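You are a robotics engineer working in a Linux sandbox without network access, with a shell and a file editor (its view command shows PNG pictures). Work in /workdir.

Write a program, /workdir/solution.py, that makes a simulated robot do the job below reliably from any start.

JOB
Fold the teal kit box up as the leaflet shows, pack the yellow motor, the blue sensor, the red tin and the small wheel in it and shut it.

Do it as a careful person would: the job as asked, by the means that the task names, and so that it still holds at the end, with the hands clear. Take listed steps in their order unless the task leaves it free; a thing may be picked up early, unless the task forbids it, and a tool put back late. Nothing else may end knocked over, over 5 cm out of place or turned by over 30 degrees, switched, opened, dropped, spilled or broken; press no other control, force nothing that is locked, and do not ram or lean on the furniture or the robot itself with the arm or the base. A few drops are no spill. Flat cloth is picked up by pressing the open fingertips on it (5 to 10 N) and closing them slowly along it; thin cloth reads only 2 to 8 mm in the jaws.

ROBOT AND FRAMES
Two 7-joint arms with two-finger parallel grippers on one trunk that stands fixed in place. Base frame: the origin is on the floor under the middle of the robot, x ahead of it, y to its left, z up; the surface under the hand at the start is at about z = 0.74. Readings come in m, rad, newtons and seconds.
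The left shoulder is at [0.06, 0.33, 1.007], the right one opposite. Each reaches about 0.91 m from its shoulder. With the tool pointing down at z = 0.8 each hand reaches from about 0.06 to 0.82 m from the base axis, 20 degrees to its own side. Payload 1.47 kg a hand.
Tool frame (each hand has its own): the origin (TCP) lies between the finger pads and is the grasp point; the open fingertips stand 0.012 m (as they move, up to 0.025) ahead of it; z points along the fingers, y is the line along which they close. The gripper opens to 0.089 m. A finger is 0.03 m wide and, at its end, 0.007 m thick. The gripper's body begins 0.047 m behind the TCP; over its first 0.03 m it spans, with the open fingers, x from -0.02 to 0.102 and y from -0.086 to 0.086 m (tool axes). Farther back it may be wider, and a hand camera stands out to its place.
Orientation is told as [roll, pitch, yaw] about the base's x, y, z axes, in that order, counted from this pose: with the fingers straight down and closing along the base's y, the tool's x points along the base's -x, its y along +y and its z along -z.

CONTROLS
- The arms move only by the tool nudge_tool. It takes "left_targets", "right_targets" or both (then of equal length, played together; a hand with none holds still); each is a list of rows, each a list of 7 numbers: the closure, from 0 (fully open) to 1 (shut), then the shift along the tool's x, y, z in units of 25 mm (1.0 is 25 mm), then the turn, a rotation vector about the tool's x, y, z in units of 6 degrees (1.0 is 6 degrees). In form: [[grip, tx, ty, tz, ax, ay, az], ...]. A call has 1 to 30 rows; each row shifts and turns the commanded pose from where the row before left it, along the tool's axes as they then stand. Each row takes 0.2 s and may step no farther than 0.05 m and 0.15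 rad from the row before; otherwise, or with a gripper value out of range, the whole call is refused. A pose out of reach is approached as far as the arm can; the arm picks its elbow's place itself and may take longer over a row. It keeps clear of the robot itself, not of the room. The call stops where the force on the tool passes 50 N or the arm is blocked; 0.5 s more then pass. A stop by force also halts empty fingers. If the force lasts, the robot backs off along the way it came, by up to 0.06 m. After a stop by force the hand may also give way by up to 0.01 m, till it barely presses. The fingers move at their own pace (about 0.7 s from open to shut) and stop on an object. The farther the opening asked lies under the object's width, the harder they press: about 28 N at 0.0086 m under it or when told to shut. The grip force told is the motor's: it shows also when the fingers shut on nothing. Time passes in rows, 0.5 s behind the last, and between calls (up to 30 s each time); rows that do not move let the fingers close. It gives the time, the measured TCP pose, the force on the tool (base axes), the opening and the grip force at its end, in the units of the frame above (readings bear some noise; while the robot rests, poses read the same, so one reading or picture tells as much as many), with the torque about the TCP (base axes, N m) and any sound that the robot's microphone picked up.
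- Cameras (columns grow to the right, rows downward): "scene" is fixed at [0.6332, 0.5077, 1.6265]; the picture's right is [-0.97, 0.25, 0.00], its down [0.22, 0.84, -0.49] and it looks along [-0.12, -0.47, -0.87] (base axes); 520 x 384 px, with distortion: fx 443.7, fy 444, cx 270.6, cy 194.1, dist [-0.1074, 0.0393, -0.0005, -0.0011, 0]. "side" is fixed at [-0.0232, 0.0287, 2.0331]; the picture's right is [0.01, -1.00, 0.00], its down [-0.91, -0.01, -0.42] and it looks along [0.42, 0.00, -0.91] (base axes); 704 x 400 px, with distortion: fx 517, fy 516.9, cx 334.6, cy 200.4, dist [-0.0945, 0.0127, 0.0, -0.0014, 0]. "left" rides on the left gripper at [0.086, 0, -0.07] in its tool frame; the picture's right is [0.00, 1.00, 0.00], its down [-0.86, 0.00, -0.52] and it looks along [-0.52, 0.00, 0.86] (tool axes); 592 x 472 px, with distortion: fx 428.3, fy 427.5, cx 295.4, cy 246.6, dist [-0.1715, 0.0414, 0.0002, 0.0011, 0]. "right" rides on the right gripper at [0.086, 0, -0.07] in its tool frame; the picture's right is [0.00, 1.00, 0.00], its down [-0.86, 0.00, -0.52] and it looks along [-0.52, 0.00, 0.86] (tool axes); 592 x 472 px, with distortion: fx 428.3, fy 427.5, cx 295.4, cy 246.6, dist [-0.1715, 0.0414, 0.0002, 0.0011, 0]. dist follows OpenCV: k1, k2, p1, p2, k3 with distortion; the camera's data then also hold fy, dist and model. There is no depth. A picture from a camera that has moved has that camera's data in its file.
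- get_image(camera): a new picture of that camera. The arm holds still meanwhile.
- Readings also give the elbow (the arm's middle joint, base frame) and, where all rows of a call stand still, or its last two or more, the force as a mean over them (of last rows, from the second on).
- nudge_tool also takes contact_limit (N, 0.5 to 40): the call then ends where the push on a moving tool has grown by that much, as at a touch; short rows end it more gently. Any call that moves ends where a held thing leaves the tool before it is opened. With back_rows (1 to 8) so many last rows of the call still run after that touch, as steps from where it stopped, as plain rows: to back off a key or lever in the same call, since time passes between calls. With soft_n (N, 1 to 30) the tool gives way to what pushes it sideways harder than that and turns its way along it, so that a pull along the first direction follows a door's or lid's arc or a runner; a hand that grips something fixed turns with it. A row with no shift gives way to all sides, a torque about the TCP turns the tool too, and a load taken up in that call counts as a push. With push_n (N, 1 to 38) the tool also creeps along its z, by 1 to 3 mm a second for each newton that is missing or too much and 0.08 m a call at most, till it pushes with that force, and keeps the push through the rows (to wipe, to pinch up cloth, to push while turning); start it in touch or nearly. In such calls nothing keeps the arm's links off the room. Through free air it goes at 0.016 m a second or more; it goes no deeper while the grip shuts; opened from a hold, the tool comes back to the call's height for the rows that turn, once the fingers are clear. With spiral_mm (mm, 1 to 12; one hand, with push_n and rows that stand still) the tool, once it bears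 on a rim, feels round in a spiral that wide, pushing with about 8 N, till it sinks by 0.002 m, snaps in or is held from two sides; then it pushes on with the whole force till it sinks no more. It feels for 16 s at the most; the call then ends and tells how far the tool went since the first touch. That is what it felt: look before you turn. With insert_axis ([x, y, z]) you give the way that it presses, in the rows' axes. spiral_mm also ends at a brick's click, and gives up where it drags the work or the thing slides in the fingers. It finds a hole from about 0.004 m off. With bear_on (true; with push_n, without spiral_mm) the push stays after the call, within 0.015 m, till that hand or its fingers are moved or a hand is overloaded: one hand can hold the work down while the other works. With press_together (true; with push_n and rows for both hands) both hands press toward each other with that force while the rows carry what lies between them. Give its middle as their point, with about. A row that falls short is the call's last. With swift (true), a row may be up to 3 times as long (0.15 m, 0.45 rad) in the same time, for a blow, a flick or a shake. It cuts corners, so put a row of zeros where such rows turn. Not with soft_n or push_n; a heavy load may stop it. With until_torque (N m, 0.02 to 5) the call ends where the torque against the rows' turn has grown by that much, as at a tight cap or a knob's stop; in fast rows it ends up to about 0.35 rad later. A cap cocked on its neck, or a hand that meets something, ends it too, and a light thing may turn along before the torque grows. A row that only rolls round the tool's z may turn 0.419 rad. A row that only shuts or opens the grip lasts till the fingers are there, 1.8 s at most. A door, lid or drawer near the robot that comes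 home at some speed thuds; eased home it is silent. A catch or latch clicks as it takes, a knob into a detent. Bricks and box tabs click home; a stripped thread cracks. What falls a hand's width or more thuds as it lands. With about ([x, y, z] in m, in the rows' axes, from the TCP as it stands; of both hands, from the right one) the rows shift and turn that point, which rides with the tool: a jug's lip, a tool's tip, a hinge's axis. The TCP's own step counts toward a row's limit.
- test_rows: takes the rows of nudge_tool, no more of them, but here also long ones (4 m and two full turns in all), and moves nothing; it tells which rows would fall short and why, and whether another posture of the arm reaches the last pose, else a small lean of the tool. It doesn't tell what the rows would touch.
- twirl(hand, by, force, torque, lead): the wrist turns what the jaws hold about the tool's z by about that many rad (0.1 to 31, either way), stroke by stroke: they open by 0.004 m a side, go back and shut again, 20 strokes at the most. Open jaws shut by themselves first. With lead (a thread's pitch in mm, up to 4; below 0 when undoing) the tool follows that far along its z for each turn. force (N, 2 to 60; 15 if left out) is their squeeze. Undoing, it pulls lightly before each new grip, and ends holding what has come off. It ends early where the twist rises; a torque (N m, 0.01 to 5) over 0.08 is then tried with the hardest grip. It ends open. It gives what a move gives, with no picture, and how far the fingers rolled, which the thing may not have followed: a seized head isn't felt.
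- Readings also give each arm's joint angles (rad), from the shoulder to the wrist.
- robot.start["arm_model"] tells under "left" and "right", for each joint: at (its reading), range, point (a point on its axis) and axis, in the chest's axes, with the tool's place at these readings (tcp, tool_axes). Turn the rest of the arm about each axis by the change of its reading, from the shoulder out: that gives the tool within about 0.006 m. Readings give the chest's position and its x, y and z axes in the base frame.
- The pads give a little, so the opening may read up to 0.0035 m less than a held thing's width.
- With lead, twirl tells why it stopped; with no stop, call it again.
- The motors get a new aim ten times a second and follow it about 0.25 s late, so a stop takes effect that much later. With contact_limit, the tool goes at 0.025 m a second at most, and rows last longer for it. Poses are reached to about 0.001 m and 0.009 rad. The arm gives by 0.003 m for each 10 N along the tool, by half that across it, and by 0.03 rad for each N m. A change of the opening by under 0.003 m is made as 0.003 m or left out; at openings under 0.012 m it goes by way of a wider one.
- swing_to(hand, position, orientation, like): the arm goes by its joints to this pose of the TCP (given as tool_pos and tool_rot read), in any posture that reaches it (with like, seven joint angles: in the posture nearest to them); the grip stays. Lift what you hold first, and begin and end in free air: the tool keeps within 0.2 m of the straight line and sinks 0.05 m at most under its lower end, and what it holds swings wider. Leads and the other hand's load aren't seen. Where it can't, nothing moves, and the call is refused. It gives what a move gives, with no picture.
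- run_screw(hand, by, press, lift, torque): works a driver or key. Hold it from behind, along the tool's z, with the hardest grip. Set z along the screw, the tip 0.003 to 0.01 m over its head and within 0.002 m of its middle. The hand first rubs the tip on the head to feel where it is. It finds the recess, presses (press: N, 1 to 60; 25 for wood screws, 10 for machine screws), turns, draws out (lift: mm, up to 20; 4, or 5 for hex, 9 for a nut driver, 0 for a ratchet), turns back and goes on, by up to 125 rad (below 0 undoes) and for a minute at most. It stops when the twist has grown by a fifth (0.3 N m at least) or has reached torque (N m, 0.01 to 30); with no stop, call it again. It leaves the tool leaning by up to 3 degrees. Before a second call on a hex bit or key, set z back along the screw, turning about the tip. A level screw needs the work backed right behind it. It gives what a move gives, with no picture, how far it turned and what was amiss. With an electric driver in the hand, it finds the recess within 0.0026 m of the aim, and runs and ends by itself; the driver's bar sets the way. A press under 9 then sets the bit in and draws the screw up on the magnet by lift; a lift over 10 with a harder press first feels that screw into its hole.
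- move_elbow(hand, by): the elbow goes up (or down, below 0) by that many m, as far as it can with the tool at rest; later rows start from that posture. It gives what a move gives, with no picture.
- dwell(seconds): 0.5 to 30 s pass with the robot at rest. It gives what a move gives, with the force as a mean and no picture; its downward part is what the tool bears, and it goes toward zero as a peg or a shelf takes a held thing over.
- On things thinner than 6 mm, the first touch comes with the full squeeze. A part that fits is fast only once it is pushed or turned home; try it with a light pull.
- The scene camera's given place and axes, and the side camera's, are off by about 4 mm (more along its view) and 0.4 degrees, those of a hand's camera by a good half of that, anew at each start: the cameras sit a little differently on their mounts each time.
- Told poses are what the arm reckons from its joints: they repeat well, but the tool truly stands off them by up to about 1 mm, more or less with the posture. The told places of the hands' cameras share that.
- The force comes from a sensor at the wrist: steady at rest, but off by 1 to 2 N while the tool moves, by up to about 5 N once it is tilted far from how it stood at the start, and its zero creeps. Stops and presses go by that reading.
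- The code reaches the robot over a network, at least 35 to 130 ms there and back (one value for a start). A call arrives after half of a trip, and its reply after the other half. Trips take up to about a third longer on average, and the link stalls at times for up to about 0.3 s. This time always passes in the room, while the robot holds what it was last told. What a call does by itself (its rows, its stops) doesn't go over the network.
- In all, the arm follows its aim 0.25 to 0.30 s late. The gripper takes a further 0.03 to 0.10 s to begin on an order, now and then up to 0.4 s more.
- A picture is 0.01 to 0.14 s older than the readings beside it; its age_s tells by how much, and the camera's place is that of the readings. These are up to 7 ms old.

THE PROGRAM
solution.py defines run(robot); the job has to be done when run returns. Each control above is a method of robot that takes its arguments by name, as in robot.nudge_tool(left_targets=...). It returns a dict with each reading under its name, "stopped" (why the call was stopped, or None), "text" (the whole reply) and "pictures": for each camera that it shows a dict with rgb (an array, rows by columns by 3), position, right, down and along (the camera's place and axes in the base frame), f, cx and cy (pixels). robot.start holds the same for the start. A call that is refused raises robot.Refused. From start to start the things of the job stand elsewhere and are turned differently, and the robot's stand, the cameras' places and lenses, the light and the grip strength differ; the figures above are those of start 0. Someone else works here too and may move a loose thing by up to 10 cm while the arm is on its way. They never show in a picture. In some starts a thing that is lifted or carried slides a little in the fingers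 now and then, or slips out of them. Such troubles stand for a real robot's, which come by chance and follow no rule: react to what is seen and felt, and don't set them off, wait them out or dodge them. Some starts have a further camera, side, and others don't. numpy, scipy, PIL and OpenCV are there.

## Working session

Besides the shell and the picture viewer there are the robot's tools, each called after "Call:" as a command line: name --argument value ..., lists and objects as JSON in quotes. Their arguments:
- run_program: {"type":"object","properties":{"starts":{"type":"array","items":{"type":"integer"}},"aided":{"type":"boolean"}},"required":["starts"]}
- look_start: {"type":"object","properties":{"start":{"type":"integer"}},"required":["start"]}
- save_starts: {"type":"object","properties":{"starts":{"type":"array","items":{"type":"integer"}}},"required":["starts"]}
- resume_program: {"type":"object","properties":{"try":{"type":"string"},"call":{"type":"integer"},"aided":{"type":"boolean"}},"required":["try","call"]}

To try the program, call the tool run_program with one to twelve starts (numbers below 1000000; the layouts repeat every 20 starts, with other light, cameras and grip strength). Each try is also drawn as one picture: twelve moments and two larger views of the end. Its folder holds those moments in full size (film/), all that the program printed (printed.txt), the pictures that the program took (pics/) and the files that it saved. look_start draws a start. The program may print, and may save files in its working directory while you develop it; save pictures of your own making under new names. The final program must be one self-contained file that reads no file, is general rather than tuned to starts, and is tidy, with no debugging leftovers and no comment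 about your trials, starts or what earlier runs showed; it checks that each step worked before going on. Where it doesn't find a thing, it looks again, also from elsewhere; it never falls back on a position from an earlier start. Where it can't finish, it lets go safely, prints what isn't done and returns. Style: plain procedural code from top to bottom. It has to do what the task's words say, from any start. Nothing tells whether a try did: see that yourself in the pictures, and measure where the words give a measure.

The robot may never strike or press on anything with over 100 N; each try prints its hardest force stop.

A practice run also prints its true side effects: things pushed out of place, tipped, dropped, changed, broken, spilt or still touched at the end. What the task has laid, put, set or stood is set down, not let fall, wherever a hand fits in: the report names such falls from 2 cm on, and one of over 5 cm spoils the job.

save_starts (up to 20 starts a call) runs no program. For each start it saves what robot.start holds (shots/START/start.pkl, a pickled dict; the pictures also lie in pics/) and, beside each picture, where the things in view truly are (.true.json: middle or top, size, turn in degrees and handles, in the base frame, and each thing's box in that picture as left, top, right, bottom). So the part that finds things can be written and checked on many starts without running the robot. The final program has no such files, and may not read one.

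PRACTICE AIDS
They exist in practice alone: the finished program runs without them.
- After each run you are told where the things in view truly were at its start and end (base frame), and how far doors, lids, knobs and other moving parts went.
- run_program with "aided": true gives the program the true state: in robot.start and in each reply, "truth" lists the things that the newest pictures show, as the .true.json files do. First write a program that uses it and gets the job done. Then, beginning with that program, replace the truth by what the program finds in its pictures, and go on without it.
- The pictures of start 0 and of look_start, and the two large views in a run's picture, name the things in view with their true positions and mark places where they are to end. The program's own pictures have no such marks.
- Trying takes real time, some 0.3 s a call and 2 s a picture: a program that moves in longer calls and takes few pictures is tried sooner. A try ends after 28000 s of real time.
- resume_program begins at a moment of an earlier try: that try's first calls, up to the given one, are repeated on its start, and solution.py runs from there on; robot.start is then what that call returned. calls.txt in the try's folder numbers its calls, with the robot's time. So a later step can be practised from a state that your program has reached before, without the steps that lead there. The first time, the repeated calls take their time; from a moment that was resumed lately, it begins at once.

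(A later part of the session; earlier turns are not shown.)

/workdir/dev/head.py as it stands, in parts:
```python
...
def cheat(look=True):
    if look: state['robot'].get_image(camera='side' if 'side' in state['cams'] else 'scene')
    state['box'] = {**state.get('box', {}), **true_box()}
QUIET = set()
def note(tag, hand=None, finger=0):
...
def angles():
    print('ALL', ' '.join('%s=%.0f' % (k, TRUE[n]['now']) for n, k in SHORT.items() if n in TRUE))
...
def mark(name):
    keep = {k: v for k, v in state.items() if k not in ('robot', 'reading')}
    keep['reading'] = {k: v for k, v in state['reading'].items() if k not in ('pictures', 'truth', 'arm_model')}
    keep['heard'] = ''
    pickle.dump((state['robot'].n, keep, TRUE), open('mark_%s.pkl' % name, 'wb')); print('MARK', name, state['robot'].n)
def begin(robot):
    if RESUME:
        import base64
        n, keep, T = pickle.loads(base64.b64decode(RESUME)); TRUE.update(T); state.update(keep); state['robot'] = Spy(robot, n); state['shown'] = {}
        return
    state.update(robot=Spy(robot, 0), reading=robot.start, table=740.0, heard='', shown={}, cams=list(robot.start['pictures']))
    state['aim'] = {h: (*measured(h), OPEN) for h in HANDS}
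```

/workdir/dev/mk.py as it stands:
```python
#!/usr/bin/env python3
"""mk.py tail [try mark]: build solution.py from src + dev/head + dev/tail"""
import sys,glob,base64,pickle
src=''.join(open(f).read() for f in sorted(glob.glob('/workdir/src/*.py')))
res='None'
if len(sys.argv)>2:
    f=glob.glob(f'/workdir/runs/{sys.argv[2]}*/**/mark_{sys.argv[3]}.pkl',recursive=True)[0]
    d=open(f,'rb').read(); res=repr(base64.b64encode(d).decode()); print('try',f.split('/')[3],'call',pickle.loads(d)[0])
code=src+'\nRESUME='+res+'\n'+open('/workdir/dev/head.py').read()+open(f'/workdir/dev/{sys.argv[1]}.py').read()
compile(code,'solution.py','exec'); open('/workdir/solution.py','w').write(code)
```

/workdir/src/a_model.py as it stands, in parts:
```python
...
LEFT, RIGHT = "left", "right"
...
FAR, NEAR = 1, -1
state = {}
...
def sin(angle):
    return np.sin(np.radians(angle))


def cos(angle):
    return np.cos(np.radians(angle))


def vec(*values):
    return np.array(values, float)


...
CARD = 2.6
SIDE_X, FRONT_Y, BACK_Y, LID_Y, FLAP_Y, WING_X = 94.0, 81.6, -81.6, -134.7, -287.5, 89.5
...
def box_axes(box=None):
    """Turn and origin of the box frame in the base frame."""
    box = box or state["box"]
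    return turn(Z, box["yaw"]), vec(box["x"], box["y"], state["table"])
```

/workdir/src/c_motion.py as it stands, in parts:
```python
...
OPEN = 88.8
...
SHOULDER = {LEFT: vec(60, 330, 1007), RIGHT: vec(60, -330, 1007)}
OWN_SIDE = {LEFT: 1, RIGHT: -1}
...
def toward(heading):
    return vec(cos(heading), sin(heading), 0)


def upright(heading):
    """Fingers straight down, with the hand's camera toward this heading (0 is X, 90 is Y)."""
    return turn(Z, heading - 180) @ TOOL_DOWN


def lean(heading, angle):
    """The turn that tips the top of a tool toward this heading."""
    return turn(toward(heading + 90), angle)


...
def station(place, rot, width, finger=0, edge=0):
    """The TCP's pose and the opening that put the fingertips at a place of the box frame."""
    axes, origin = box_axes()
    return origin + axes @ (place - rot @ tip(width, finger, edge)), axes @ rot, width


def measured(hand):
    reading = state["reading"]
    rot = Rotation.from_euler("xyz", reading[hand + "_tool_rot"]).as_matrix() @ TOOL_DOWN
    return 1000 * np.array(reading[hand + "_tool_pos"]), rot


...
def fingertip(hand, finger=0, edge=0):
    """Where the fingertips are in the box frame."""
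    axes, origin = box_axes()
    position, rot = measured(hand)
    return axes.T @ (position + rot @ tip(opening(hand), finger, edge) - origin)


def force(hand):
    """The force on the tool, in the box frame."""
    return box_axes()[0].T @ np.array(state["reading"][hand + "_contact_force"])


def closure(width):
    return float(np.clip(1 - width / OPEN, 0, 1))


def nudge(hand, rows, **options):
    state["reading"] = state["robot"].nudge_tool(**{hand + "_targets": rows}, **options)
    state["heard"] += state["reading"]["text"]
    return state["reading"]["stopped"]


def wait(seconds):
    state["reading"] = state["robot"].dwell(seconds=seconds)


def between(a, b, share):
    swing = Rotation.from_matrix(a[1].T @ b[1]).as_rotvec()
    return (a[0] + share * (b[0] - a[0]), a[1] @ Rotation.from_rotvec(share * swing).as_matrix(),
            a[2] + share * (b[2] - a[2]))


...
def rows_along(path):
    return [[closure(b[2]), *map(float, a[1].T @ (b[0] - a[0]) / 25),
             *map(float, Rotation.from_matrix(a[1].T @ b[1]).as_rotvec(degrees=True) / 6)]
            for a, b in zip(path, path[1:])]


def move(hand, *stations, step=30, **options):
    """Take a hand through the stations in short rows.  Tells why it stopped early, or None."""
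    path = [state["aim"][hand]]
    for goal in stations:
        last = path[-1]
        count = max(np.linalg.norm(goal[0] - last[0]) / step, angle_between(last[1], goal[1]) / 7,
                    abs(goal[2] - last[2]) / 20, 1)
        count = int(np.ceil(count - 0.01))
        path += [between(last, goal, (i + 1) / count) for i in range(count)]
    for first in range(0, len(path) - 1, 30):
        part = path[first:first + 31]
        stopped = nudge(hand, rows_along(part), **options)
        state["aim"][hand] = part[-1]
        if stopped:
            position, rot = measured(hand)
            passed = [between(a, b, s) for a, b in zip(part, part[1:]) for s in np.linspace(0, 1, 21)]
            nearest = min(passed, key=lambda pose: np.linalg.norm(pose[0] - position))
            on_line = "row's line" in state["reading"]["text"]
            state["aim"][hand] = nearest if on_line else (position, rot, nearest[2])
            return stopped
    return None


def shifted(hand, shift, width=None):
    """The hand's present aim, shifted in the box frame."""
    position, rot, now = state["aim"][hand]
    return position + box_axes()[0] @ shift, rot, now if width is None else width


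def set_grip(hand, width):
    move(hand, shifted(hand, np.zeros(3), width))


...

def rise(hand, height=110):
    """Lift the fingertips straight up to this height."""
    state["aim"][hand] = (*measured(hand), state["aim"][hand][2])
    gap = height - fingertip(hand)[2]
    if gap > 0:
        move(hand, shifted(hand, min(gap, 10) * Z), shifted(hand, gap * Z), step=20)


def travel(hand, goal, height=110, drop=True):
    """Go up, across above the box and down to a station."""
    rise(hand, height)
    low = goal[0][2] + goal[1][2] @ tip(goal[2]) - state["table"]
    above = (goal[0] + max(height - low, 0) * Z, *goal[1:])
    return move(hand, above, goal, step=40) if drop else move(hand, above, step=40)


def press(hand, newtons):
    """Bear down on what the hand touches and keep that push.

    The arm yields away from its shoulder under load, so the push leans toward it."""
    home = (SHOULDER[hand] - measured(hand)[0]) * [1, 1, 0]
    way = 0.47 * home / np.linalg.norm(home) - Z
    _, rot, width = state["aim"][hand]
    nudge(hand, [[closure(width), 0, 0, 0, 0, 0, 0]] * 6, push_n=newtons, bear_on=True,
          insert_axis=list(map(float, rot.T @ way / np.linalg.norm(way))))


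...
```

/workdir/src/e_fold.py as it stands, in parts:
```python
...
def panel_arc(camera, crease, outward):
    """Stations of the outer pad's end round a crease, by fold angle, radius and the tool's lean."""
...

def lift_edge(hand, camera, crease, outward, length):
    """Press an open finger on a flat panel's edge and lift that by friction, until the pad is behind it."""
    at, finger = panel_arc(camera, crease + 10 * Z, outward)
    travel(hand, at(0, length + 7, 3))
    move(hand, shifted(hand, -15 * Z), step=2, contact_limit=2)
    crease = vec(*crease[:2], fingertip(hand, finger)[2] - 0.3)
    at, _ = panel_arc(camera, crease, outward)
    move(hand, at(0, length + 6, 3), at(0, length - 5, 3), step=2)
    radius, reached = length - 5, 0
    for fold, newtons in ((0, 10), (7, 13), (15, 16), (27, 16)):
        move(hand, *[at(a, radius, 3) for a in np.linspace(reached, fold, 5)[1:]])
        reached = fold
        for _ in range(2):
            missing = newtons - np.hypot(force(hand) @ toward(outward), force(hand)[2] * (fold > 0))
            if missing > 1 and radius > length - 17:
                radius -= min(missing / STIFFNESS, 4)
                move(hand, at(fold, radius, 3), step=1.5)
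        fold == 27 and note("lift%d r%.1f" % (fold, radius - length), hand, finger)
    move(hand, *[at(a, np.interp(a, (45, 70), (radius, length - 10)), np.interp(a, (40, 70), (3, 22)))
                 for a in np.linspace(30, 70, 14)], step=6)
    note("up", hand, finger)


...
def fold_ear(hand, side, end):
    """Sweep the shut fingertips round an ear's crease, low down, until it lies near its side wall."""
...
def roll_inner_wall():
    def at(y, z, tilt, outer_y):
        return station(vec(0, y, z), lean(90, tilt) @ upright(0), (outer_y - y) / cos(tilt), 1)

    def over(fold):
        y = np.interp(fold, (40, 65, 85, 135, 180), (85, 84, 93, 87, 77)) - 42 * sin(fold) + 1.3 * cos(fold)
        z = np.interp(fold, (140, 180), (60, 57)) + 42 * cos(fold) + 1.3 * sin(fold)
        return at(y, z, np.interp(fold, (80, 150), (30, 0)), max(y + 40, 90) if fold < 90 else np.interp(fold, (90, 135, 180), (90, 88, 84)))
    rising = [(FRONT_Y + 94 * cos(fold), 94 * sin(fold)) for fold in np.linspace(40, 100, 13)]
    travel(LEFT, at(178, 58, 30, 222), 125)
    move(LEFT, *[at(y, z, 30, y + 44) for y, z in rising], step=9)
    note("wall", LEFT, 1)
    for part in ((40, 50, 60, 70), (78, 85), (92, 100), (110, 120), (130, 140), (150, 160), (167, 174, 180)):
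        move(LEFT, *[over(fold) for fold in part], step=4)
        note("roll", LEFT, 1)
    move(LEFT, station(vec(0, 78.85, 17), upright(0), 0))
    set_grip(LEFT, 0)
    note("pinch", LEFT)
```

```bash
cd /workdir
grep -h "left the tool" runs/*/printed.txt | head -2 | cut -c1-250
python3 - <<'E'
p='/workdir/src/c_motion.py'; s=open(p).read()
old=s[s.index("    for first in range(0, len(path) - 1, 30):"):s.index("def shifted")]
new='''    while len(path) > 1:
        part = path[:31]
        stopped = nudge(hand, rows_along(part), **options)
        if not stopped:
            state["aim"][hand], path = part[-1], path[len(part) - 1:]
            continue
        position, rot = measured(hand)
        passed = [(row, between(a, b, share)) for row, (a, b) in enumerate(zip(part, part[1:]))
                  for share in np.linspace(0, 1, 21)]
        row, nearest = min(passed, key=lambda entry: np.linalg.norm(entry[1][0] - position))
        on_line = "row's line" in state["reading"]["text"]
        state["aim"][hand] = nearest if on_line else (position, rot, nearest[2])
        if state["carrying"] or "left the tool" not in stopped:
            return stopped
        path = [state["aim"][hand]] + path[row + 1:]
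    return None


'''
s=s.replace(old,new)
old=s[s.index("def press"):]
new='''def press(hand, newtons, bias=(0, 0, 0)):
    """Bear down on what the hand touches and keep that push.

    The arm yields away from its shoulder under load, so the push leans toward it."""
    home = (SHOULDER[hand] - measured(hand)[0]) * [1, 1, 0]
    way = 0.47 * home / np.linalg.norm(home) - Z + box_axes()[0] @ bias
    _, rot, width = state["aim"][hand]
    nudge(hand, [[closure(width), 0, 0, 0, 0, 0, 0]] * 6, push_n=newtons, bear_on=True,
          insert_axis=list(map(float, rot.T @ way / np.linalg.norm(way))))


def touch_down(hand, place, rot, edge=0):
    """Set the shut fingertips on what lies at a place."""
    travel(hand, station(place + 10 * Z, rot, 0, edge=edge))
    return move(hand, station(place - 6 * Z, rot, 0, edge=edge), step=2, contact_limit=3)


def hold_down(hand, x, y, newtons=36, crosswise=False):
    """Pin the card to the table with the shut fingers, leaning to the hand's own side."""
    heading = 90 * OWN_SIDE[hand] - state["box"]["yaw"] / 2
    touch_down(hand, vec(x, y, CARD), lean(heading, 25) @ upright(0 if crosswise else heading),
               0 if crosswise else 15)
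    press(hand, newtons)
'''
s=s.replace(old,new); open(p,'w').write(s)
p='/workdir/src/e_fold.py'; s=open(p).read()
s=s.replace("return station(vec(0, y, z), lean(90, tilt) @ upright(0), (outer_y - y) / cos(tilt), 1)","return station(vec(45, y, z), lean(90, tilt) @ upright(0), (outer_y - y) / cos(tilt), 1)")
old=s[s.index("    for part in ((40, 50"):]
new='''    move(LEFT, *[over(fold) for fold in np.linspace(40, 180, 19)], step=4)
    note("roll", LEFT, 1)
    move(LEFT, station(vec(50, 78.6, 17), lean(0, 10) @ upright(0), 0))
    set_grip(LEFT, 0)
    note("pinch", LEFT)


def click_tabs():
    """With the doubled wall pinched by the left hand, press its rim until the tabs click into their slots."""
    state["heard"] = ""
    touch_down(RIGHT, vec(-62, 77, 60), lean(180, 20) @ upright(-90))
    press(RIGHT, 36, -0.25 * Y)
    note("press", RIGHT)
    for _ in range(6):
        if "click" in state["heard"] or force(LEFT)[2] > 32:
            break
        move(LEFT, shifted(LEFT, -4 * Z), step=1)
        note("down", LEFT)
    wait(2)
    note("click", RIGHT)
    rise(RIGHT)
    return "click" in state["heard"]


def fold_lid_panel(camera, crease, outward, length, angle):
    lift_edge(RIGHT, camera, crease, outward, length, 0 if outward == 180 else 22)
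    at, finger = panel_arc(camera, crease + 1.3 * Z, outward)
    radius, aim = length - 9, angle

    def arc(fold):
        return at(fold, radius, 0 if outward == 180 else 22, np.interp(fold, (70, 100), (OPEN, 32)))
    move(RIGHT, *[arc(fold) for fold in np.linspace(75, aim, 14)], step=8)
    for _ in range(10):
        wait(3)
        reached = fingertip(RIGHT, finger) - crease - 1.3 * Z
        missing = angle - np.degrees(np.arctan2(reached[2], reached @ toward(outward)))
        note("over %.0f %.1f" % (aim, missing), RIGHT, finger)
        if missing < 1:
            break
        aim += np.clip(min(0.7 * missing, 15 - np.linalg.norm(force(RIGHT))), 0, 6)
        move(RIGHT, arc(aim), step=2)
    wait(15)
    note("over", RIGHT, finger)
    move(RIGHT, *[arc(fold) for fold in np.linspace(aim, 70, 10)], step=10)
    rise(RIGHT)
    note("rest")
'''
s=s.replace(old,new)
s=s.replace("def lift_edge(hand, camera, crease, outward, length):","def lift_edge(hand, camera, crease, outward, length, tilt=22):").replace("np.interp(a, (40, 70), (3, 22))","np.interp(a, (40, 70), (3, tilt))")
open(p,'w').write(s)
p='/workdir/dev/head.py'; s=open(p).read()
s=s.replace("state['shown'] = {}\n        return","state['shown'] = {}; state.setdefault('carrying', False)\n        return").replace("heard='', shown={}","heard='', carrying=False, shown={}")
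open(p,'w').write(s)
E
cat > dev/t3.py <<'E'
def run(robot):
    begin(robot); QUIET.update(['up', 'ear40'])
    roll_inner_wall(); print(click_tabs()); mark('click')
    state['box'].update(y=0.0)
    move(LEFT, station(vec(50, 78.6, 17), lean(0, 10) @ upright(0), 0), step=8); cheat(); note('slid', LEFT); print(state['box'])
    for side in (NEAR, FAR):
        fold_ear(RIGHT, side, -1)
    travel(RIGHT, station(vec(0, -300, 130), upright(-90), OPEN))
    set_grip(LEFT, 40); rise(LEFT); cheat(); mark('backears')
    hold_down(LEFT, 0, -160, crosswise=True)
    fold_lid_panel(-90, vec(WING_X, -238, 0), 0, 45.5, 152)
    fold_lid_panel(-90, vec(-WING_X, -238, 0), 180, 45.5, 152); cheat(); mark('wings')
    fold_lid_panel(0, vec(0, FLAP_Y, 0), -90, 44.5, 163); cheat(); mark('flap'); angles()
E
python3 dev/mk.py t3 029 raised
```

```text
   | stopped in row 1 (left hand): the held thing left the tool; the commanded pose is now the measured one
   | stopped in row 4 (left hand): the held thing left the tool; the commanded pose is now the measured one
try 029_start0 call 123
```

Call:
resume_program --try "029_start0" --call 123 --aided true

```text
start 0: the program ran to its end; ended at 495 s after 95 calls; force stops 1, the hardest at 50 N; side effects: kit box lid is still touched; picture: runs/034_start0/film.png
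truly, at the start (base frame, m): teal kit box middle [0.513, -0.012, 0.741], turned 161.0 degrees; yellow motor middle [0.362, 0.253, 0.749], turned -110.0 degrees; teal kit box inside top [0.512, -0.014, 0.743], turned 161.0 degrees; blue sensor middle [0.461, 0.3, 0.749], turned -99.0 degrees; red tin middle [0.535, 0.246, 0.749], turned -95.0 degrees; small wheel middle [0.648, 0.285, 0.749], turned -108.0 degrees; teal kit box back wall middle [0.477, -0.114, 0.741], turned to -0.0 degrees (shut 90.0, open 0.0); teal kit box right back ear middle [0.363, -0.073, 0.741], turned to 0.0 degrees (shut 90.0, open 0.0); teal kit box lid middle [0.443, -0.211, 0.741], turned to 0.0 degrees (shut 90.0, open 0.0); teal kit box right side middle [0.399, 0.028, 0.741], turned to 0.0 degrees (shut 90.0, open 0.0); teal kit box right lid wing middle [0.338, -0.178, 0.741], turned to 0.0 degrees (shut 90.0, open 0.0); teal kit box left back ear middle [0.591, -0.153, 0.741], turned to 0.0 degrees (shut 90.0, open 0.0); teal kit box left side middle [0.627, -0.052, 0.741], turned to 0.0 degrees (shut 90.0, open 0.0); teal kit box left lid wing middle [0.545, -0.251, 0.741], turned to 0.0 degrees (shut 90.0, open 0.0); teal kit box front wall middle [0.549, 0.09, 0.741], turned to -0.0 degrees (shut 90.0, open 0.0); teal kit box lid flap middle [0.41, -0.304, 0.741], turned to 0.0 degrees (shut 90.0, open 0.0)
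truly, at the end (base frame, m): teal kit box middle [0.466, 0.001, 0.742], turned -180.0 degrees; yellow motor middle [0.362, 0.253, 0.749], turned -110.0 degrees; teal kit box inside top [0.466, 0.0, 0.743], turned -180.0 degrees; blue sensor middle [0.461, 0.3, 0.749], turned -99.0 degrees; red tin middle [0.535, 0.246, 0.749], turned -95.0 degrees; small wheel middle [0.648, 0.285, 0.749], turned -108.0 degrees; teal kit box back wall middle [0.466, -0.107, 0.741], turned to -0.2 degrees (shut 90.0, open 0.0); teal kit box lid middle [0.467, -0.21, 0.741], turned to 0.2 degrees (shut 90.0, open 0.0); teal kit box left back ear middle [0.53, -0.076, 0.767], turned to 91.4 degrees (shut 90.0, open 0.0); teal kit box right back ear middle [0.401, -0.077, 0.768], turned to 90.1 degrees (shut 90.0, open 0.0); teal kit box lid flap middle [0.467, -0.282, 0.763], turned to 99.7 degrees (shut 90.0, open 0.0); teal kit box left lid wing middle [0.557, -0.213, 0.762], turned to 90.0 degrees (shut 90.0, open 0.0); teal kit box right lid wing middle [0.377, -0.214, 0.762], turned to 88.9 degrees (shut 90.0, open 0.0); teal kit box left side middle [0.559, 0.002, 0.768], turned to 91.1 degrees (shut 90.0, open 0.0); teal kit box right side middle [0.371, 0.001, 0.768], turned to 89.7 degrees (shut 90.0, open 0.0); teal kit box inner wall middle [0.465, 0.076, 0.77], turned to 100.0 degrees (shut 90.0, open 0.0)
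truly, parts that move: teal kit box back wall turns from 90 (shut) to 0 (open) degrees: -0 at the start, -0.4 to 0.4 on the way, -0.2 at the end; teal kit box right back ear turns from 90 (shut) to 0 (open) degrees: 0 at the start, -27.9 to 158.1 on the way, 90.1 at the end; teal kit box lid turns from 90 (shut) to 0 (open) degrees: 0 at the start, -0.4 to 0.3 on the way, 0.2 at the end; teal kit box right side turns from 90 (shut) to 0 (open) degrees: 0 at the start, 0 to 146.8 on the way, 89.7 at the end; teal kit box right lid wing turns from 90 (shut) to 0 (open) degrees: 0 at the start, 0 to 148.8 on the way, 88.9 at the end; teal kit box left back ear turns from 90 (shut) to 0 (open) degrees: 0 at the start, -48.9 to 160.7 on the way, 91.4 at the end; teal kit box left side turns from 90 (shut) to 0 (open) degrees: 0 at the start, 0 to 151.9 on the way, 91.1 at the end; teal kit box left lid wing turns from 90 (shut) to 0 (open) degrees: 0 at the start, 0 to 150.5 on the way, 90 at the end
125 wall l[44.5 65.1 92.5] F[1.7 1.5 0.5] o51 d(0,0,0) fs=91 ns=88 ffe=90 nfe=89 fbe=-26 nbe=-13 fw=86 rim=4 in=37
126 roll l[44.4 65.5 21. ] F[-2.2 -3.7 10.5] o18 d(0,0,0) ns=90 fw=91 rim=30 in=133
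128 pinch l[44.8 78.7 18.4] F[-7.8  3.7 10.6] o9 d(0,0,0) rim=58 in=121
  |130 stopped in row 6 (right hand): the force on the tool passed its limit at 50 N (the readings are from after the stop); the commanded pose is now the measured one
132 press r[-70.2  76.6  58.5] F[ 3.9  8.3 34.5] o0 d(4,-1,0) rim=62 in=118
133 down l[48.5 77.4 17.7] F[-4.8  1.3  7. ] o9 d(4,-1,0) rim=65 in=115
  |134 heard: click, click
134 down l[48.5 77.3 16.2] F[-6.8  1.  10.8] o10 d(4,-1,0) rim=80 in=100
135 click r[-70.3  75.1  56.3] F[ 4.8  8.8 34.1] o0 d(4,-2,0)
True
MARK click 136
138 slid l[44.4 78.7 18.7] F[ 0.2 -0.4  0. ] o10 d(0,0,0)
{'x': np.float64(466.9937502335737), 'y': np.float64(-1.3599457464946854), 'yaw': np.float64(-0.9947311904727618)}
141 ear r[-64.8 -48.1  14.2] F[ 0.5 -0.9  0.1] o0 d(-0,0,-0) nbe=158
144 rest d(0,0,-0) nbe=90
148 ear r[ 65.2 -46.9  13.5] F[-0.4 -0.4  0.3] o0 d(1,-1,0) fbe=161
151 rest d(-0,-0,-0) fbe=92
MARK backears 156
174 lift27 r-16.9 r[ 125.7 -239.2   21. ] F[14.5 -2.2  3. ] o89 d(0,0,-1) fwi=28
177 over 152 4.0 r[  59.  -238.3   20.4] F[ 0.6 -0.7  3.5] o32 d(0,0,-1) fwi=147
179 over 155 0.9 r[  58.1 -238.2   18.7] F[ 0.4 -0.7  3.5] o32 d(0,0,-1) fwi=150
180 over r[  57.9 -238.2   18.6] F[ 0.4 -0.6  3.2] o32 d(0,0,-1)
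182 rest d(0,0,-1) fwi=90
194 lift27 r-13.0 r[-130.2 -240.8   11.3] F[-15.9  -3.1   0.6] o89 d(-1,1,1) nwi=15
197 over 152 0.9 r[ -56.5 -237.8   19.5] F[-0.6 -0.1  3.6] o32 d(-1,1,1) nwi=148
198 over r[ -56.6 -237.8   19.4] F[-0.6 -0.   3.5] o32 d(-1,1,1)
200 rest d(-1,1,1) nwi=89
MARK wings 201
211 lift27 r-9.9 r[  -1.2 -327.9   15.9] F[ -0.1 -16.2   2.8] o89 d(-0,1,-0) flap=21
214 over 163 0.2 r[  -0.6 -253.8   11.7] F[ 0.1 -0.7  3.4] o32 d(-0,1,-0) flap=166
215 over r[  -0.7 -253.7   11.6] F[-0.1 -0.6  3.1] o32 d(-0,1,-0)
217 rest d(-0,1,-0) flap=100
MARK flap 218
ALL fs=91 ns=90 ffe=90 nfe=90 fbe=91 nbe=90 fw=90 rim=79 in=100 bw=-0 lid=0 flap=100 fwi=90 nwi=89
```

View /workdir/runs/034_start0/film.png

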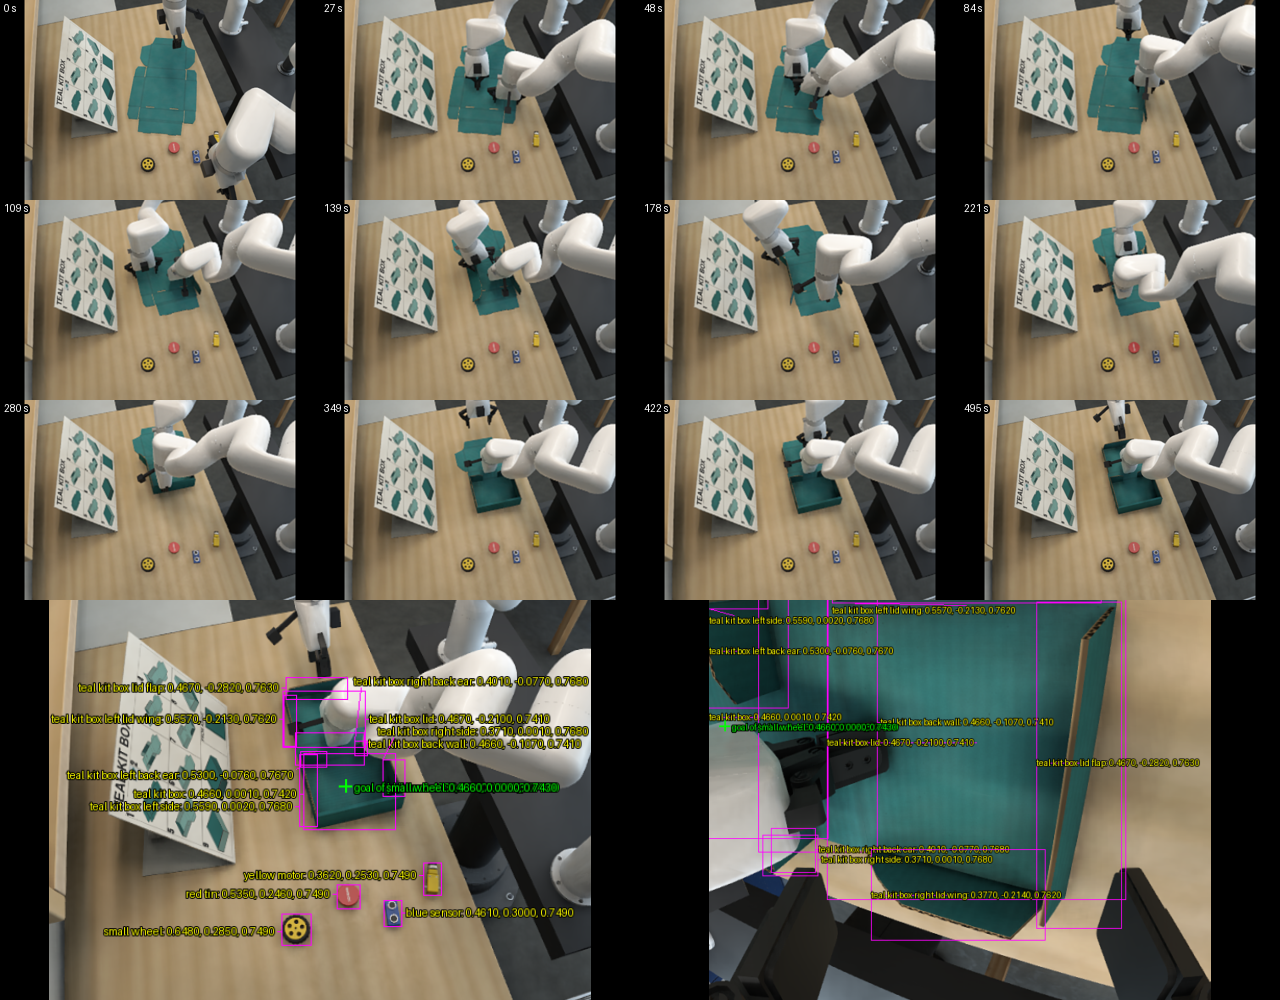

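```bash
cd /workdir && python3 - <<'E'
p='/workdir/src/c_motion.py'; s=open(p).read()
old=s[s.index("def rise("):s.index("def travel")]
new='''def rise(hand, height=110):
    """Ease off a kept push and lift the fingertips straight up to this height."""
    if hand in state["pressing"]:
        push(hand, 2, state["pressing"].pop(hand))
    for _ in range(2):
        state["aim"][hand] = (*measured(hand), state["aim"][hand][2])
        gap = height - fingertip(hand)[2]
        if gap > 3:
            move(hand, shifted(hand, min(gap, 10) * Z), shifted(hand, gap * Z), step=20)


'''
s=s.replace(old,new)
old=s[s.index("def press("):s.index("def touch_down")]
new='''def push(hand, newtons, way, **options):
    _, rot, width = state["aim"][hand]
    nudge(hand, [[closure(width), 0, 0, 0, 0, 0, 0]] * 6, push_n=newtons,
          insert_axis=list(map(float, rot.T @ way / np.linalg.norm(way))), **options)


def press(hand, newtons, bias=(0, 0, 0)):
    """Bear down on what the hand touches and keep that push.

    The arm yields away from its shoulder under load, so the push leans toward it."""
    home = (SHOULDER[hand] - measured(hand)[0]) * [1, 1, 0]
    state["pressing"][hand] = 0.47 * home / np.linalg.norm(home) - Z + box_axes()[0] @ bias
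    push(hand, newtons, state["pressing"][hand], bear_on=True)


'''
s=s.replace(old,new); open(p,'w').write(s)
p='/workdir/src/e_fold.py'; s=open(p).read()
s+='''

def raise_back_wall():
    """Lift the lid by its far end, and with it the back wall."""
    length = BACK_Y - FLAP_Y + 1.5
    at, finger = panel_arc(0, vec(0, BACK_Y, 10), -90)
    travel(RIGHT, at(0, length + 8, 3))
    move(RIGHT, shifted(RIGHT, -15 * Z), step=2, contact_limit=2)
    at, _ = panel_arc(0, vec(0, BACK_Y, fingertip(RIGHT, finger)[2] - 0.3), -90)
    move(RIGHT, at(0, length + 7, 3), at(0, length - 4, 3), step=2)
    note("edge", RIGHT, finger)
    for part in ((1, 2, 3, 4), (6, 8, 10, 12), (16, 20, 24, 28), (32, 36, 40, 45)):
        move(RIGHT, *[at(fold, length - 5, 3) for fold in part], step=8)
        note("lift", RIGHT, finger)
    for part in ((50, 55, 60, 65), (70, 75, 80, 85), (88, 91, 94)):
        move(RIGHT, *[at(fold, np.interp(fold, (45, 65), (length - 5, length - 18)), np.interp(fold, (45, 70), (3, 22))) for fold in part], step=12)
        note("wall", RIGHT, finger)
    wait(15)
    move(RIGHT, *[at(fold, length - 18, 22) for fold in np.linspace(90, 45, 10)], step=15)
    note("rest")
    rise(RIGHT, 200)


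def shut_lid():
    def at(place, fold):
        place = place + 1.5 * vec(0, -sin(fold), -cos(fold))
        return station(place, lean(-90, max(100 - fold, 15)) @ upright(-90), 0, edge=-15)
    rising = [at(vec(0, BACK_Y - 165 * cos(fold), 165 * sin(fold)), fold) for fold in np.linspace(35, 90, 12)]
    travel(RIGHT, rising[0], 200)
    move(RIGHT, *rising, step=15)
    note("up", RIGHT)
    for part in ((95, 100, 105, 110), (115, 120, 125), (130, 135, 140), (145, 150, 155), (159, 163, 167), (170, 173, 176), (178, 180)):
        move(RIGHT, *[at(vec(0, BACK_Y - 112 * cos(fold), 54.4 + 112 * sin(fold)), fold) for fold in part], step=6)
        note("shut", RIGHT)
'''
open(p,'w').write(s)
p='/workdir/dev/head.py'; s=open(p).read()
s=s.replace("state.setdefault('carrying', False)","state.setdefault('carrying', False); state.setdefault('pressing', {})").replace("carrying=False,","carrying=False, pressing={},")
open(p,'w').write(s)
E
cat > dev/t3.py <<'E'
def run(robot):
    begin(robot); state['pressing'][LEFT] = vec(-0.3, 0.36, -1)
    hold_down(LEFT, -30, -10, 25, crosswise=True); note('hold', LEFT)
    raise_back_wall(); rise(LEFT); cheat(); mark('back')
    touch_down(LEFT, vec(0, 78, 57), lean(90, 14) @ upright(90), -15); press(LEFT, 18); note('rim', LEFT, 0)
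    shut_lid(); angles(); wait(5); mark('shut')
    rise(RIGHT); rise(LEFT); wait(10); cheat(); angles()
E
python3 dev/mk.py t3 034 flap
```

```text
try 034_start0 call 218
```

Call:
resume_program --try "034_start0" --call 218 --aided true

```text
start 0: the program ran to its end; ended at 597 s after 40 calls; force stops 1, the hardest at 50 N; side effects: none; picture: runs/035_start0/film.png
truly, at the start (base frame, m): teal kit box middle [0.513, -0.012, 0.741], turned 161.0 degrees; yellow motor middle [0.362, 0.253, 0.749], turned -110.0 degrees; teal kit box inside top [0.512, -0.014, 0.743], turned 161.0 degrees; blue sensor middle [0.461, 0.3, 0.749], turned -99.0 degrees; red tin middle [0.535, 0.246, 0.749], turned -95.0 degrees; small wheel middle [0.648, 0.285, 0.749], turned -108.0 degrees; teal kit box back wall middle [0.477, -0.114, 0.741], turned to -0.0 degrees (shut 90.0, open 0.0); teal kit box right back ear middle [0.363, -0.073, 0.741], turned to 0.0 degrees (shut 90.0, open 0.0); teal kit box lid middle [0.443, -0.211, 0.741], turned to 0.0 degrees (shut 90.0, open 0.0); teal kit box right side middle [0.399, 0.028, 0.741], turned to 0.0 degrees (shut 90.0, open 0.0); teal kit box right lid wing middle [0.338, -0.178, 0.741], turned to 0.0 degrees (shut 90.0, open 0.0); teal kit box left back ear middle [0.591, -0.153, 0.741], turned to 0.0 degrees (shut 90.0, open 0.0); teal kit box left side middle [0.627, -0.052, 0.741], turned to 0.0 degrees (shut 90.0, open 0.0); teal kit box left lid wing middle [0.545, -0.251, 0.741], turned to 0.0 degrees (shut 90.0, open 0.0); teal kit box front wall middle [0.549, 0.09, 0.741], turned to -0.0 degrees (shut 90.0, open 0.0); teal kit box lid flap middle [0.41, -0.304, 0.741], turned to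 0.0 degrees (shut 90.0, open 0.0)
truly, at the end (base frame, m): teal kit box middle [0.465, 0.002, 0.741], turned -179.0 degrees; yellow motor middle [0.362, 0.253, 0.749], turned -110.0 degrees; teal kit box inside top [0.465, 0.0, 0.743], turned -179.0 degrees; blue sensor middle [0.461, 0.3, 0.749], turned -99.0 degrees; red tin middle [0.535, 0.246, 0.749], turned -95.0 degrees; small wheel middle [0.648, 0.285, 0.749], turned -108.0 degrees; teal kit box wall top middle [0.465, 0.08, 0.795], turned to 79.0 degrees (shut 90.0, open 0.0); teal kit box inner wall middle [0.465, 0.077, 0.77], turned to 100.1 degrees (shut 90.0, open 0.0); teal kit box front wall middle [0.465, 0.084, 0.768], turned to 89.6 degrees (shut 90.0, open 0.0); teal kit box right front ear middle [0.4, 0.08, 0.768], turned to 89.6 degrees (shut 90.0, open 0.0); teal kit box left front ear middle [0.529, 0.081, 0.767], turned to 89.6 degrees (shut 90.0, open 0.0); teal kit box left side middle [0.559, 0.003, 0.768], turned to 91.0 degrees (shut 90.0, open 0.0); teal kit box right side middle [0.371, 0.001, 0.768], turned to 89.6 degrees (shut 90.0, open 0.0); teal kit box left back ear middle [0.53, -0.075, 0.767], turned to 91.3 degrees (shut 90.0, open 0.0); teal kit box right back ear middle [0.401, -0.077, 0.768], turned to 90.0 degrees (shut 90.0, open 0.0); teal kit box back wall middle [0.466, -0.106, 0.743], turned to 3.2 degrees (shut 90.0, open 0.0)
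truly, parts that move: teal kit box back wall turns from 90 (shut) to 0 (open) degrees: -0 at the start, -0.4 to 22.5 on the way, 3.2 at the end; teal kit box right back ear turns from 90 (shut) to 0 (open) degrees: 0 at the start, -13.1 to 158.1 on the way, 90 at the end; teal kit box lid turns from 90 (shut) to 0 (open) degrees: 0 at the start, -0.1 to 54.4 on the way, 12.6 at the end; teal kit box right side turns from 90 (shut) to 0 (open) degrees: 0 at the start, 0 to 89.9 on the way, 89.6 at the end; teal kit box right lid wing turns from 90 (shut) to 0 (open) degrees: 0 at the start, 0 to 148.8 on the way, 88.9 at the end; teal kit box left back ear turns from 90 (shut) to 0 (open) degrees: 0 at the start, -25.6 to 160.7 on the way, 91.3 at the end; teal kit box left side turns from 90 (shut) to 0 (open) degrees: 0 at the start, 0 to 91.3 on the way, 91 at the end; teal kit box left lid wing turns from 90 (shut) to 0 (open) degrees: 0 at the start, 0 to 150.5 on the way, 89.9 at the end
224 hold l[-30.2  -9.7   3.2] F[-0.4 -2.3 26.9] o0 d(-1,-0,0) fs=91 ns=90 ffe=90 nfe=90 fbe=91 nbe=90 fw=90 rim=79 in=100 flap=100 fwi=90 nwi=89
227 edge r[   0.4 -288.3    0.3] F[ 0.9 -6.2  0.3] o89 d(-1,-0,-0)
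228 lift r[   0.4 -287.4   14. ] F[ 0.5 -7.4  0.5] o89 d(-1,-0,-0) lid=3
229 lift r[   0.4 -283.    42.2] F[ 0.5 -6.   0.8] o89 d(-1,-0,-0) lid=8
230 lift r[   0.3 -262.2   95.5] F[ 0.3 -3.7  0.5] o89 d(-1,0,-0) lid=17
231 lift r[  -0.5 -224.7  143.4] F[ 0.8 -2.4  0.4] o89 d(-1,0,-0) lid=25
232 wall r[   0.  -162.2  172.1] F[ 0.3 -1.6  0.7] o89 d(-1,1,0) bw=22 lid=54
233 wall r[ -0.5 -98.3 187.8] F[ 0.5 -0.1 -0.1] o88 d(-1,0,0) bw=4
234 wall r[  0.1 -68.3 188.7] F[ 0.6 -0.3  0. ] o88 d(-1,0,0)
236 rest d(-1,1,0)
MARK back 240
243 rim l[ 0.7 92.1 52.7] F[-1.3 -0.5 20.8] o0 d(-0,-0,-0) lid=15
245 up r[ -0.1 -97.1 161.2] F[ 0.7 -0.3  0. ] o0 d(0,-0,-0) lid=13
246 shut r[  0.1 -59.1 156.6] F[ 0.1 -0.3  0.2] o0 d(1,-0,-0)
247 shut r[ -0.4 -32.4 143. ] F[ 0.1 -0.2  0.1] o0 d(1,-0,-0)
248 shut r[ -0.1 -10.7 123.5] F[-0.  -0.2  0. ] o0 d(1,-0,-0)
249 shut r[ 0.2  4.8 99.3] F[ 0.1 -0.2  0. ] o0 d(1,-0,-0)
250 shut r[-0.4 12.3 76.9] F[ 0.1 -0.4  0.3] o0 d(1,-0,-0)
251 shut r[-0.1 15.3 59.3] F[-0.  -0.4  0.5] o0 d(1,0,0)
252 shut r[-0.7 15.4 52.1] F[ 0.3 -0.4  0.3] o0 d(1,0,0)
ALL fs=91 ns=90 ffe=90 nfe=90 fbe=91 nbe=90 fw=90 rim=79 in=100 bw=3 lid=13 flap=99 fwi=90 nwi=89
MARK shut 253
ALL fs=91 ns=90 ffe=90 nfe=90 fbe=91 nbe=90 fw=90 rim=79 in=100 bw=3 lid=13 flap=99 fwi=90 nwi=89
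```

```bash
cd /workdir && python3 - <<'E'
p='/workdir/src/e_fold.py'; s=open(p).read()
old=s[s.index("    for part in ((1, 2, 3, 4)"):s.index("def shut_lid")]
new='''    move(RIGHT, *[at(fold, length - 5, np.interp(fold, (12, 38), (3, 48))) for fold in np.linspace(2, 38, 19)], step=8)
    note("lift", RIGHT, finger)
    move(RIGHT, at(40, 170, 52), step=8)
    note("under", RIGHT, finger)
    for part in ((45, 50, 55, 60), (65, 70, 75, 80), (85, 90, 95), (100, 104)):
        move(RIGHT, *[at(fold, 170, np.interp(fold, (40, 70), (52, 30))) for fold in part], step=12)
        state['robot'].get_image(camera='side'); note("wall", RIGHT, finger)
    wait(15)
    move(RIGHT, *[at(fold, 170, np.interp(fold, (40, 70), (52, 30))) for fold in np.linspace(100, 45, 12)], step=10)
    note("rest")
    move(RIGHT, at(45, 235, 45))
    rise(RIGHT, 220)


def hold_rim(newtons):
    touch_down(LEFT, vec(0, 78, 57), lean(90, 14) @ upright(90), -15)
    press(LEFT, newtons, -0.2 * Y)


'''
s=s.replace(old,new); open(p,'w').write(s)
E
cat > dev/t3.py <<'E'
def run(robot):
    begin(robot); state['pressing'][LEFT] = vec(-0.3, 0.36, -1)
    hold_rim(30); note('hold', LEFT)
    raise_back_wall(); rise(LEFT); cheat(); note('x'); mark('back')
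    hold_rim(20); note('rim', LEFT, 0)
    shut_lid(); state['robot'].get_image(camera='side'); angles(); wait(5); mark('shut')
    rise(RIGHT); rise(LEFT); wait(10); cheat(); angles()
E
python3 dev/mk.py t3 034 flap
```

```text
try 034_start0 call 218
```

Call:
resume_program --try "034_start0" --call 218 --aided true

```text
start 0: the program ran to its end; ended at 605 s after 45 calls; force stops 2, the hardest at 56 N; side effects: kit box lid is still touched; picture: runs/036_start0/film.png
truly, at the start (base frame, m): teal kit box middle [0.513, -0.012, 0.741], turned 161.0 degrees; yellow motor middle [0.362, 0.253, 0.749], turned -110.0 degrees; teal kit box inside top [0.512, -0.014, 0.743], turned 161.0 degrees; blue sensor middle [0.461, 0.3, 0.749], turned -99.0 degrees; red tin middle [0.535, 0.246, 0.749], turned -95.0 degrees; small wheel middle [0.648, 0.285, 0.749], turned -108.0 degrees; teal kit box back wall middle [0.477, -0.114, 0.741], turned to -0.0 degrees (shut 90.0, open 0.0); teal kit box right back ear middle [0.363, -0.073, 0.741], turned to 0.0 degrees (shut 90.0, open 0.0); teal kit box lid middle [0.443, -0.211, 0.741], turned to 0.0 degrees (shut 90.0, open 0.0); teal kit box right side middle [0.399, 0.028, 0.741], turned to 0.0 degrees (shut 90.0, open 0.0); teal kit box right lid wing middle [0.338, -0.178, 0.741], turned to 0.0 degrees (shut 90.0, open 0.0); teal kit box left back ear middle [0.591, -0.153, 0.741], turned to 0.0 degrees (shut 90.0, open 0.0); teal kit box left side middle [0.627, -0.052, 0.741], turned to 0.0 degrees (shut 90.0, open 0.0); teal kit box left lid wing middle [0.545, -0.251, 0.741], turned to 0.0 degrees (shut 90.0, open 0.0); teal kit box front wall middle [0.549, 0.09, 0.741], turned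 to -0.0 degrees (shut 90.0, open 0.0); teal kit box lid flap middle [0.41, -0.304, 0.741], turned to 0.0 degrees (shut 90.0, open 0.0)
truly, at the end (base frame, m): teal kit box middle [0.467, 0.245, 0.753], turned -179.0 degrees; yellow motor middle [0.358, 0.282, 0.749], turned -85.0 degrees; teal kit box inside top [0.467, 0.243, 0.755], turned -179.0 degrees; blue sensor middle [0.462, 0.316, 0.749], turned -104.0 degrees; red tin middle [0.54, 0.309, 0.749], turned -98.0 degrees; small wheel middle [0.648, 0.285, 0.749], turned -108.0 degrees; teal kit box lid flap middle [0.47, 0.043, 0.886], turned to 99.6 degrees (shut 90.0, open 0.0); teal kit box lid middle [0.47, 0.068, 0.815], turned to 42.9 degrees (shut 90.0, open 0.0); teal kit box left lid wing middle [0.559, 0.084, 0.829], turned to 90.0 degrees (shut 90.0, open 0.0); teal kit box right lid wing middle [0.379, 0.081, 0.829], turned to 88.9 degrees (shut 90.0, open 0.0); teal kit box back wall middle [0.469, 0.138, 0.747], turned to 19.9 degrees (shut 90.0, open 0.0); teal kit box left back ear middle [0.532, 0.165, 0.768], turned to 91.2 degrees (shut 90.0, open 0.0); teal kit box right back ear middle [0.403, 0.163, 0.769], turned to 90.0 degrees (shut 90.0, open 0.0); teal kit box left side middle [0.561, 0.242, 0.78], turned to 91.0 degrees (shut 90.0, open 0.0); teal kit box right side middle [0.373, 0.24, 0.78], turned to 88.9 degrees (shut 90.0, open 0.0); teal kit box wall top middle [0.466, 0.315, 0.818], turned to 82.1 degrees (shut 90.0, open 0.0)
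truly, parts that move: teal kit box back wall turns from 90 (shut) to 0 (open) degrees: -0 at the start, -0.2 to 40.7 on the way, 19.9 at the end; teal kit box right back ear turns from 90 (shut) to 0 (open) degrees: 0 at the start, 0 to 93.4 on the way, 90 at the end; teal kit box lid turns from 90 (shut) to 0 (open) degrees: 0 at the start, 0 to 82.2 on the way, 42.9 at the end; teal kit box right side turns from 90 (shut) to 0 (open) degrees: 0 at the start, 0 to 89.7 on the way, 88.9 at the end; teal kit box right lid wing turns from 90 (shut) to 0 (open) degrees: 0 at the start, 0 to 99.5 on the way, 88.9 at the end; teal kit box left back ear turns from 90 (shut) to 0 (open) degrees: 0 at the start, 0 to 141.6 on the way, 91.2 at the end; teal kit box left side turns from 90 (shut) to 0 (open) degrees: 0 at the start, 0 to 91.1 on the way, 91 at the end; teal kit box left lid wing turns from 90 (shut) to 0 (open) degrees: 0 at the start, 0 to 101.6 on the way, 90 at the end
224 hold l[ 1.2 91.6 52.3] F[-0.7  4.8 31.2] o0 d(-1,-0,-0) fs=91 ns=90 ffe=90 nfe=90 fbe=91 nbe=90 fw=90 rim=79 in=100 flap=100 fwi=90 nwi=89
227 edge r[   0.2 -288.5    0.3] F[ 1.2 -6.2  0.2] o89 d(-1,-1,-0)
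228 lift r[   0.1 -242.3  125.3] F[ 0.6 -1.5  0.1] o89 d(-1,-1,0) lid=26
229 under r[   0.1 -211.7  109.6] F[ 0.7 -0.5  0. ] o89 d(-1,-1,-0) bw=10 lid=43
231 wall r[  -0.4 -166.4  146.9] F[ 0.2 -1.1 -0.7] o89 d(-1,-1,-0) bw=20 lid=55
233 wall r[  -0.1 -111.3  167.2] F[ 0.8 -1.3 -0.2] o89 d(-1,-1,0) lid=69
235 wall r[ -0.2 -70.6 172.3] F[-2.5 -7.6  5.9] o89 d(-1,-1,0) TILT1 fbe=93 lid=82
237 wall r[  1.4 -44.6 172.6] F[ -3.8 -12.4  12.3] o86 d(0,0,0) TILT12 fbe=100 rim=83 in=96
239 rest d(1,-3,1) fbe=142 lid=42
244 x d(0,0,0) fbe=92
MARK back 244
247 rim l[ 0.1 91.2 52.6] F[-0.9  1.7 21.7] o0 d(-0,-0,-0)
249 up r[  0.1 -98.4 162.7] F[ 0.5 -0.9  0. ] o0 d(-0,-0,-0) bw=36 lid=71
250 shut r[  3.7 -67.5 167.9] F[ -5.8 -17.3  18. ] o0 d(2,1,1) TILT3 bw=40 lid=75
  |251 stopped in row 6 (right hand): the force on the tool passed its limit at 53 N (the readings are from after the stop); the commanded pose is now the measured one
251 shut r[ 10.8 -55.6 172.3] F[ 0.4 -2.7  2.2] o0 d(8,7,3) TILT5
  |252 stopped in row 12 (right hand): the force on the tool passed its limit at 56 N (the readings are from after the stop); the commanded pose is now the measured one
252 shut r[ 16.9 -31.6 156. ] F[ 0.8 -0.7 -0.2] o0 d(1,154,1) fbe=95 nbe=93 bw=23 lid=50
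253 shut r[-0.8  4.8 99.7] F[ 0.3 -0.6  0.1] o0 d(-0,169,1) fbe=91 nbe=90 lid=52
254 shut r[-1.3 11.8 78.2] F[ 0.5 -0.8  1.1] o0 d(-1,202,0) TILT5 bw=14 lid=59
255 shut r[-0.6 14.9 60.8] F[ 0.3 -0.6  0.4] o0 d(-0,235,0) TILT8 bw=16 lid=46
256 shut r[-0.4 15.4 52.2] F[ 0.2 -0.3  0.2] o0 d(-0,246,0) TILT8 lid=42
ALL fs=91 ns=89 ffe=90 nfe=90 fbe=91 nbe=90 fw=90 rim=82 in=97 bw=16 lid=42 flap=100 fwi=90 nwi=89
MARK shut 258
ALL fs=91 ns=89 ffe=90 nfe=90 fbe=91 nbe=90 fw=90 rim=82 in=97 bw=20 lid=43 flap=100 fwi=90 nwi=89
```

```bash
cd /workdir && python3 - <<'E'
p='/workdir/src/e_fold.py'; s=open(p).read()
s=s[:s.index("def raise_back_wall")]
s+='''def hold_rim(newtons):
    touch_down(LEFT, vec(0, 78, 57), lean(90, 14) @ upright(90), -15)
    press(LEFT, newtons, -0.2 * Y)


def from_behind(y, z, tilt):
    """The right hand leaning back, with the front edge of its shut fingertips at this place."""
    return station(vec(0, y, z), lean(-90, tilt) @ upright(-90), 0, edge=-15)


def raise_back_wall():
    """Lift the lid by its far end, slide down behind it and push the back wall upright."""
    length = BACK_Y - FLAP_Y + 1.5
    travel(RIGHT, from_behind(FLAP_Y - 10, 12, 3))
    move(RIGHT, shifted(RIGHT, -17 * Z), step=2, contact_limit=2)
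    low = fingertip(RIGHT, edge=-15)[2] - 0.3
    move(RIGHT, from_behind(FLAP_Y - 9, low, 3), from_behind(FLAP_Y + 3, low, 3), step=2)
    note("edge", RIGHT)
    move(RIGHT, *[from_behind(BACK_Y - (length - 5) * cos(fold), low + (length - 5) * sin(fold),
                              np.interp(fold, (12, 38), (3, 50))) for fold in np.linspace(2, 38, 19)], step=8)
    note("lift", RIGHT)
    for row in ((-211, 110, 52), (-170, 85, 50), (-149, 73, 46), (-118, 55, 38), (-98, 42, 28), (-78, 42, 15)):
        move(RIGHT, from_behind(*row), step=6)
        state['robot'].get_image(camera='side'); note("wall", RIGHT)
    wait(15)
    move(RIGHT, from_behind(-98, 42, 28), from_behind(-125, 45, 32), from_behind(-175, 75, 32), step=5)
    note("rest")
    rise(RIGHT, 220)


def shut_lid():
    def at(wall, lid, along):
        slope = wall + lid
        return from_behind(BACK_Y - 53.1 * cos(wall) - along * cos(slope) - 1.5 * sin(slope),
                           1.3 + 53.1 * sin(wall) + along * sin(slope) - 1.5 * cos(slope), max(108 - slope, 15))
    travel(RIGHT, from_behind(-215, 110, 45), 220)
    for row in ((45, 18, 50), (60, 28, 50), (75, 33, 50), (93, 36, 50), (93, 43, 51), (93, 50, 53), (93, 60, 57), (93, 68, 63), (92, 76, 75), (91, 84, 95), (90, 91, 115)):
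        move(RIGHT, at(*row), step=4)
        state['robot'].get_image(camera='side'); note("shut", RIGHT)
        if np.linalg.norm(force(RIGHT)) > 15: break
'''
open(p,'w').write(s)
E
python3 dev/mk.py t3 034 flap
```

```text
try 034_start0 call 218
```

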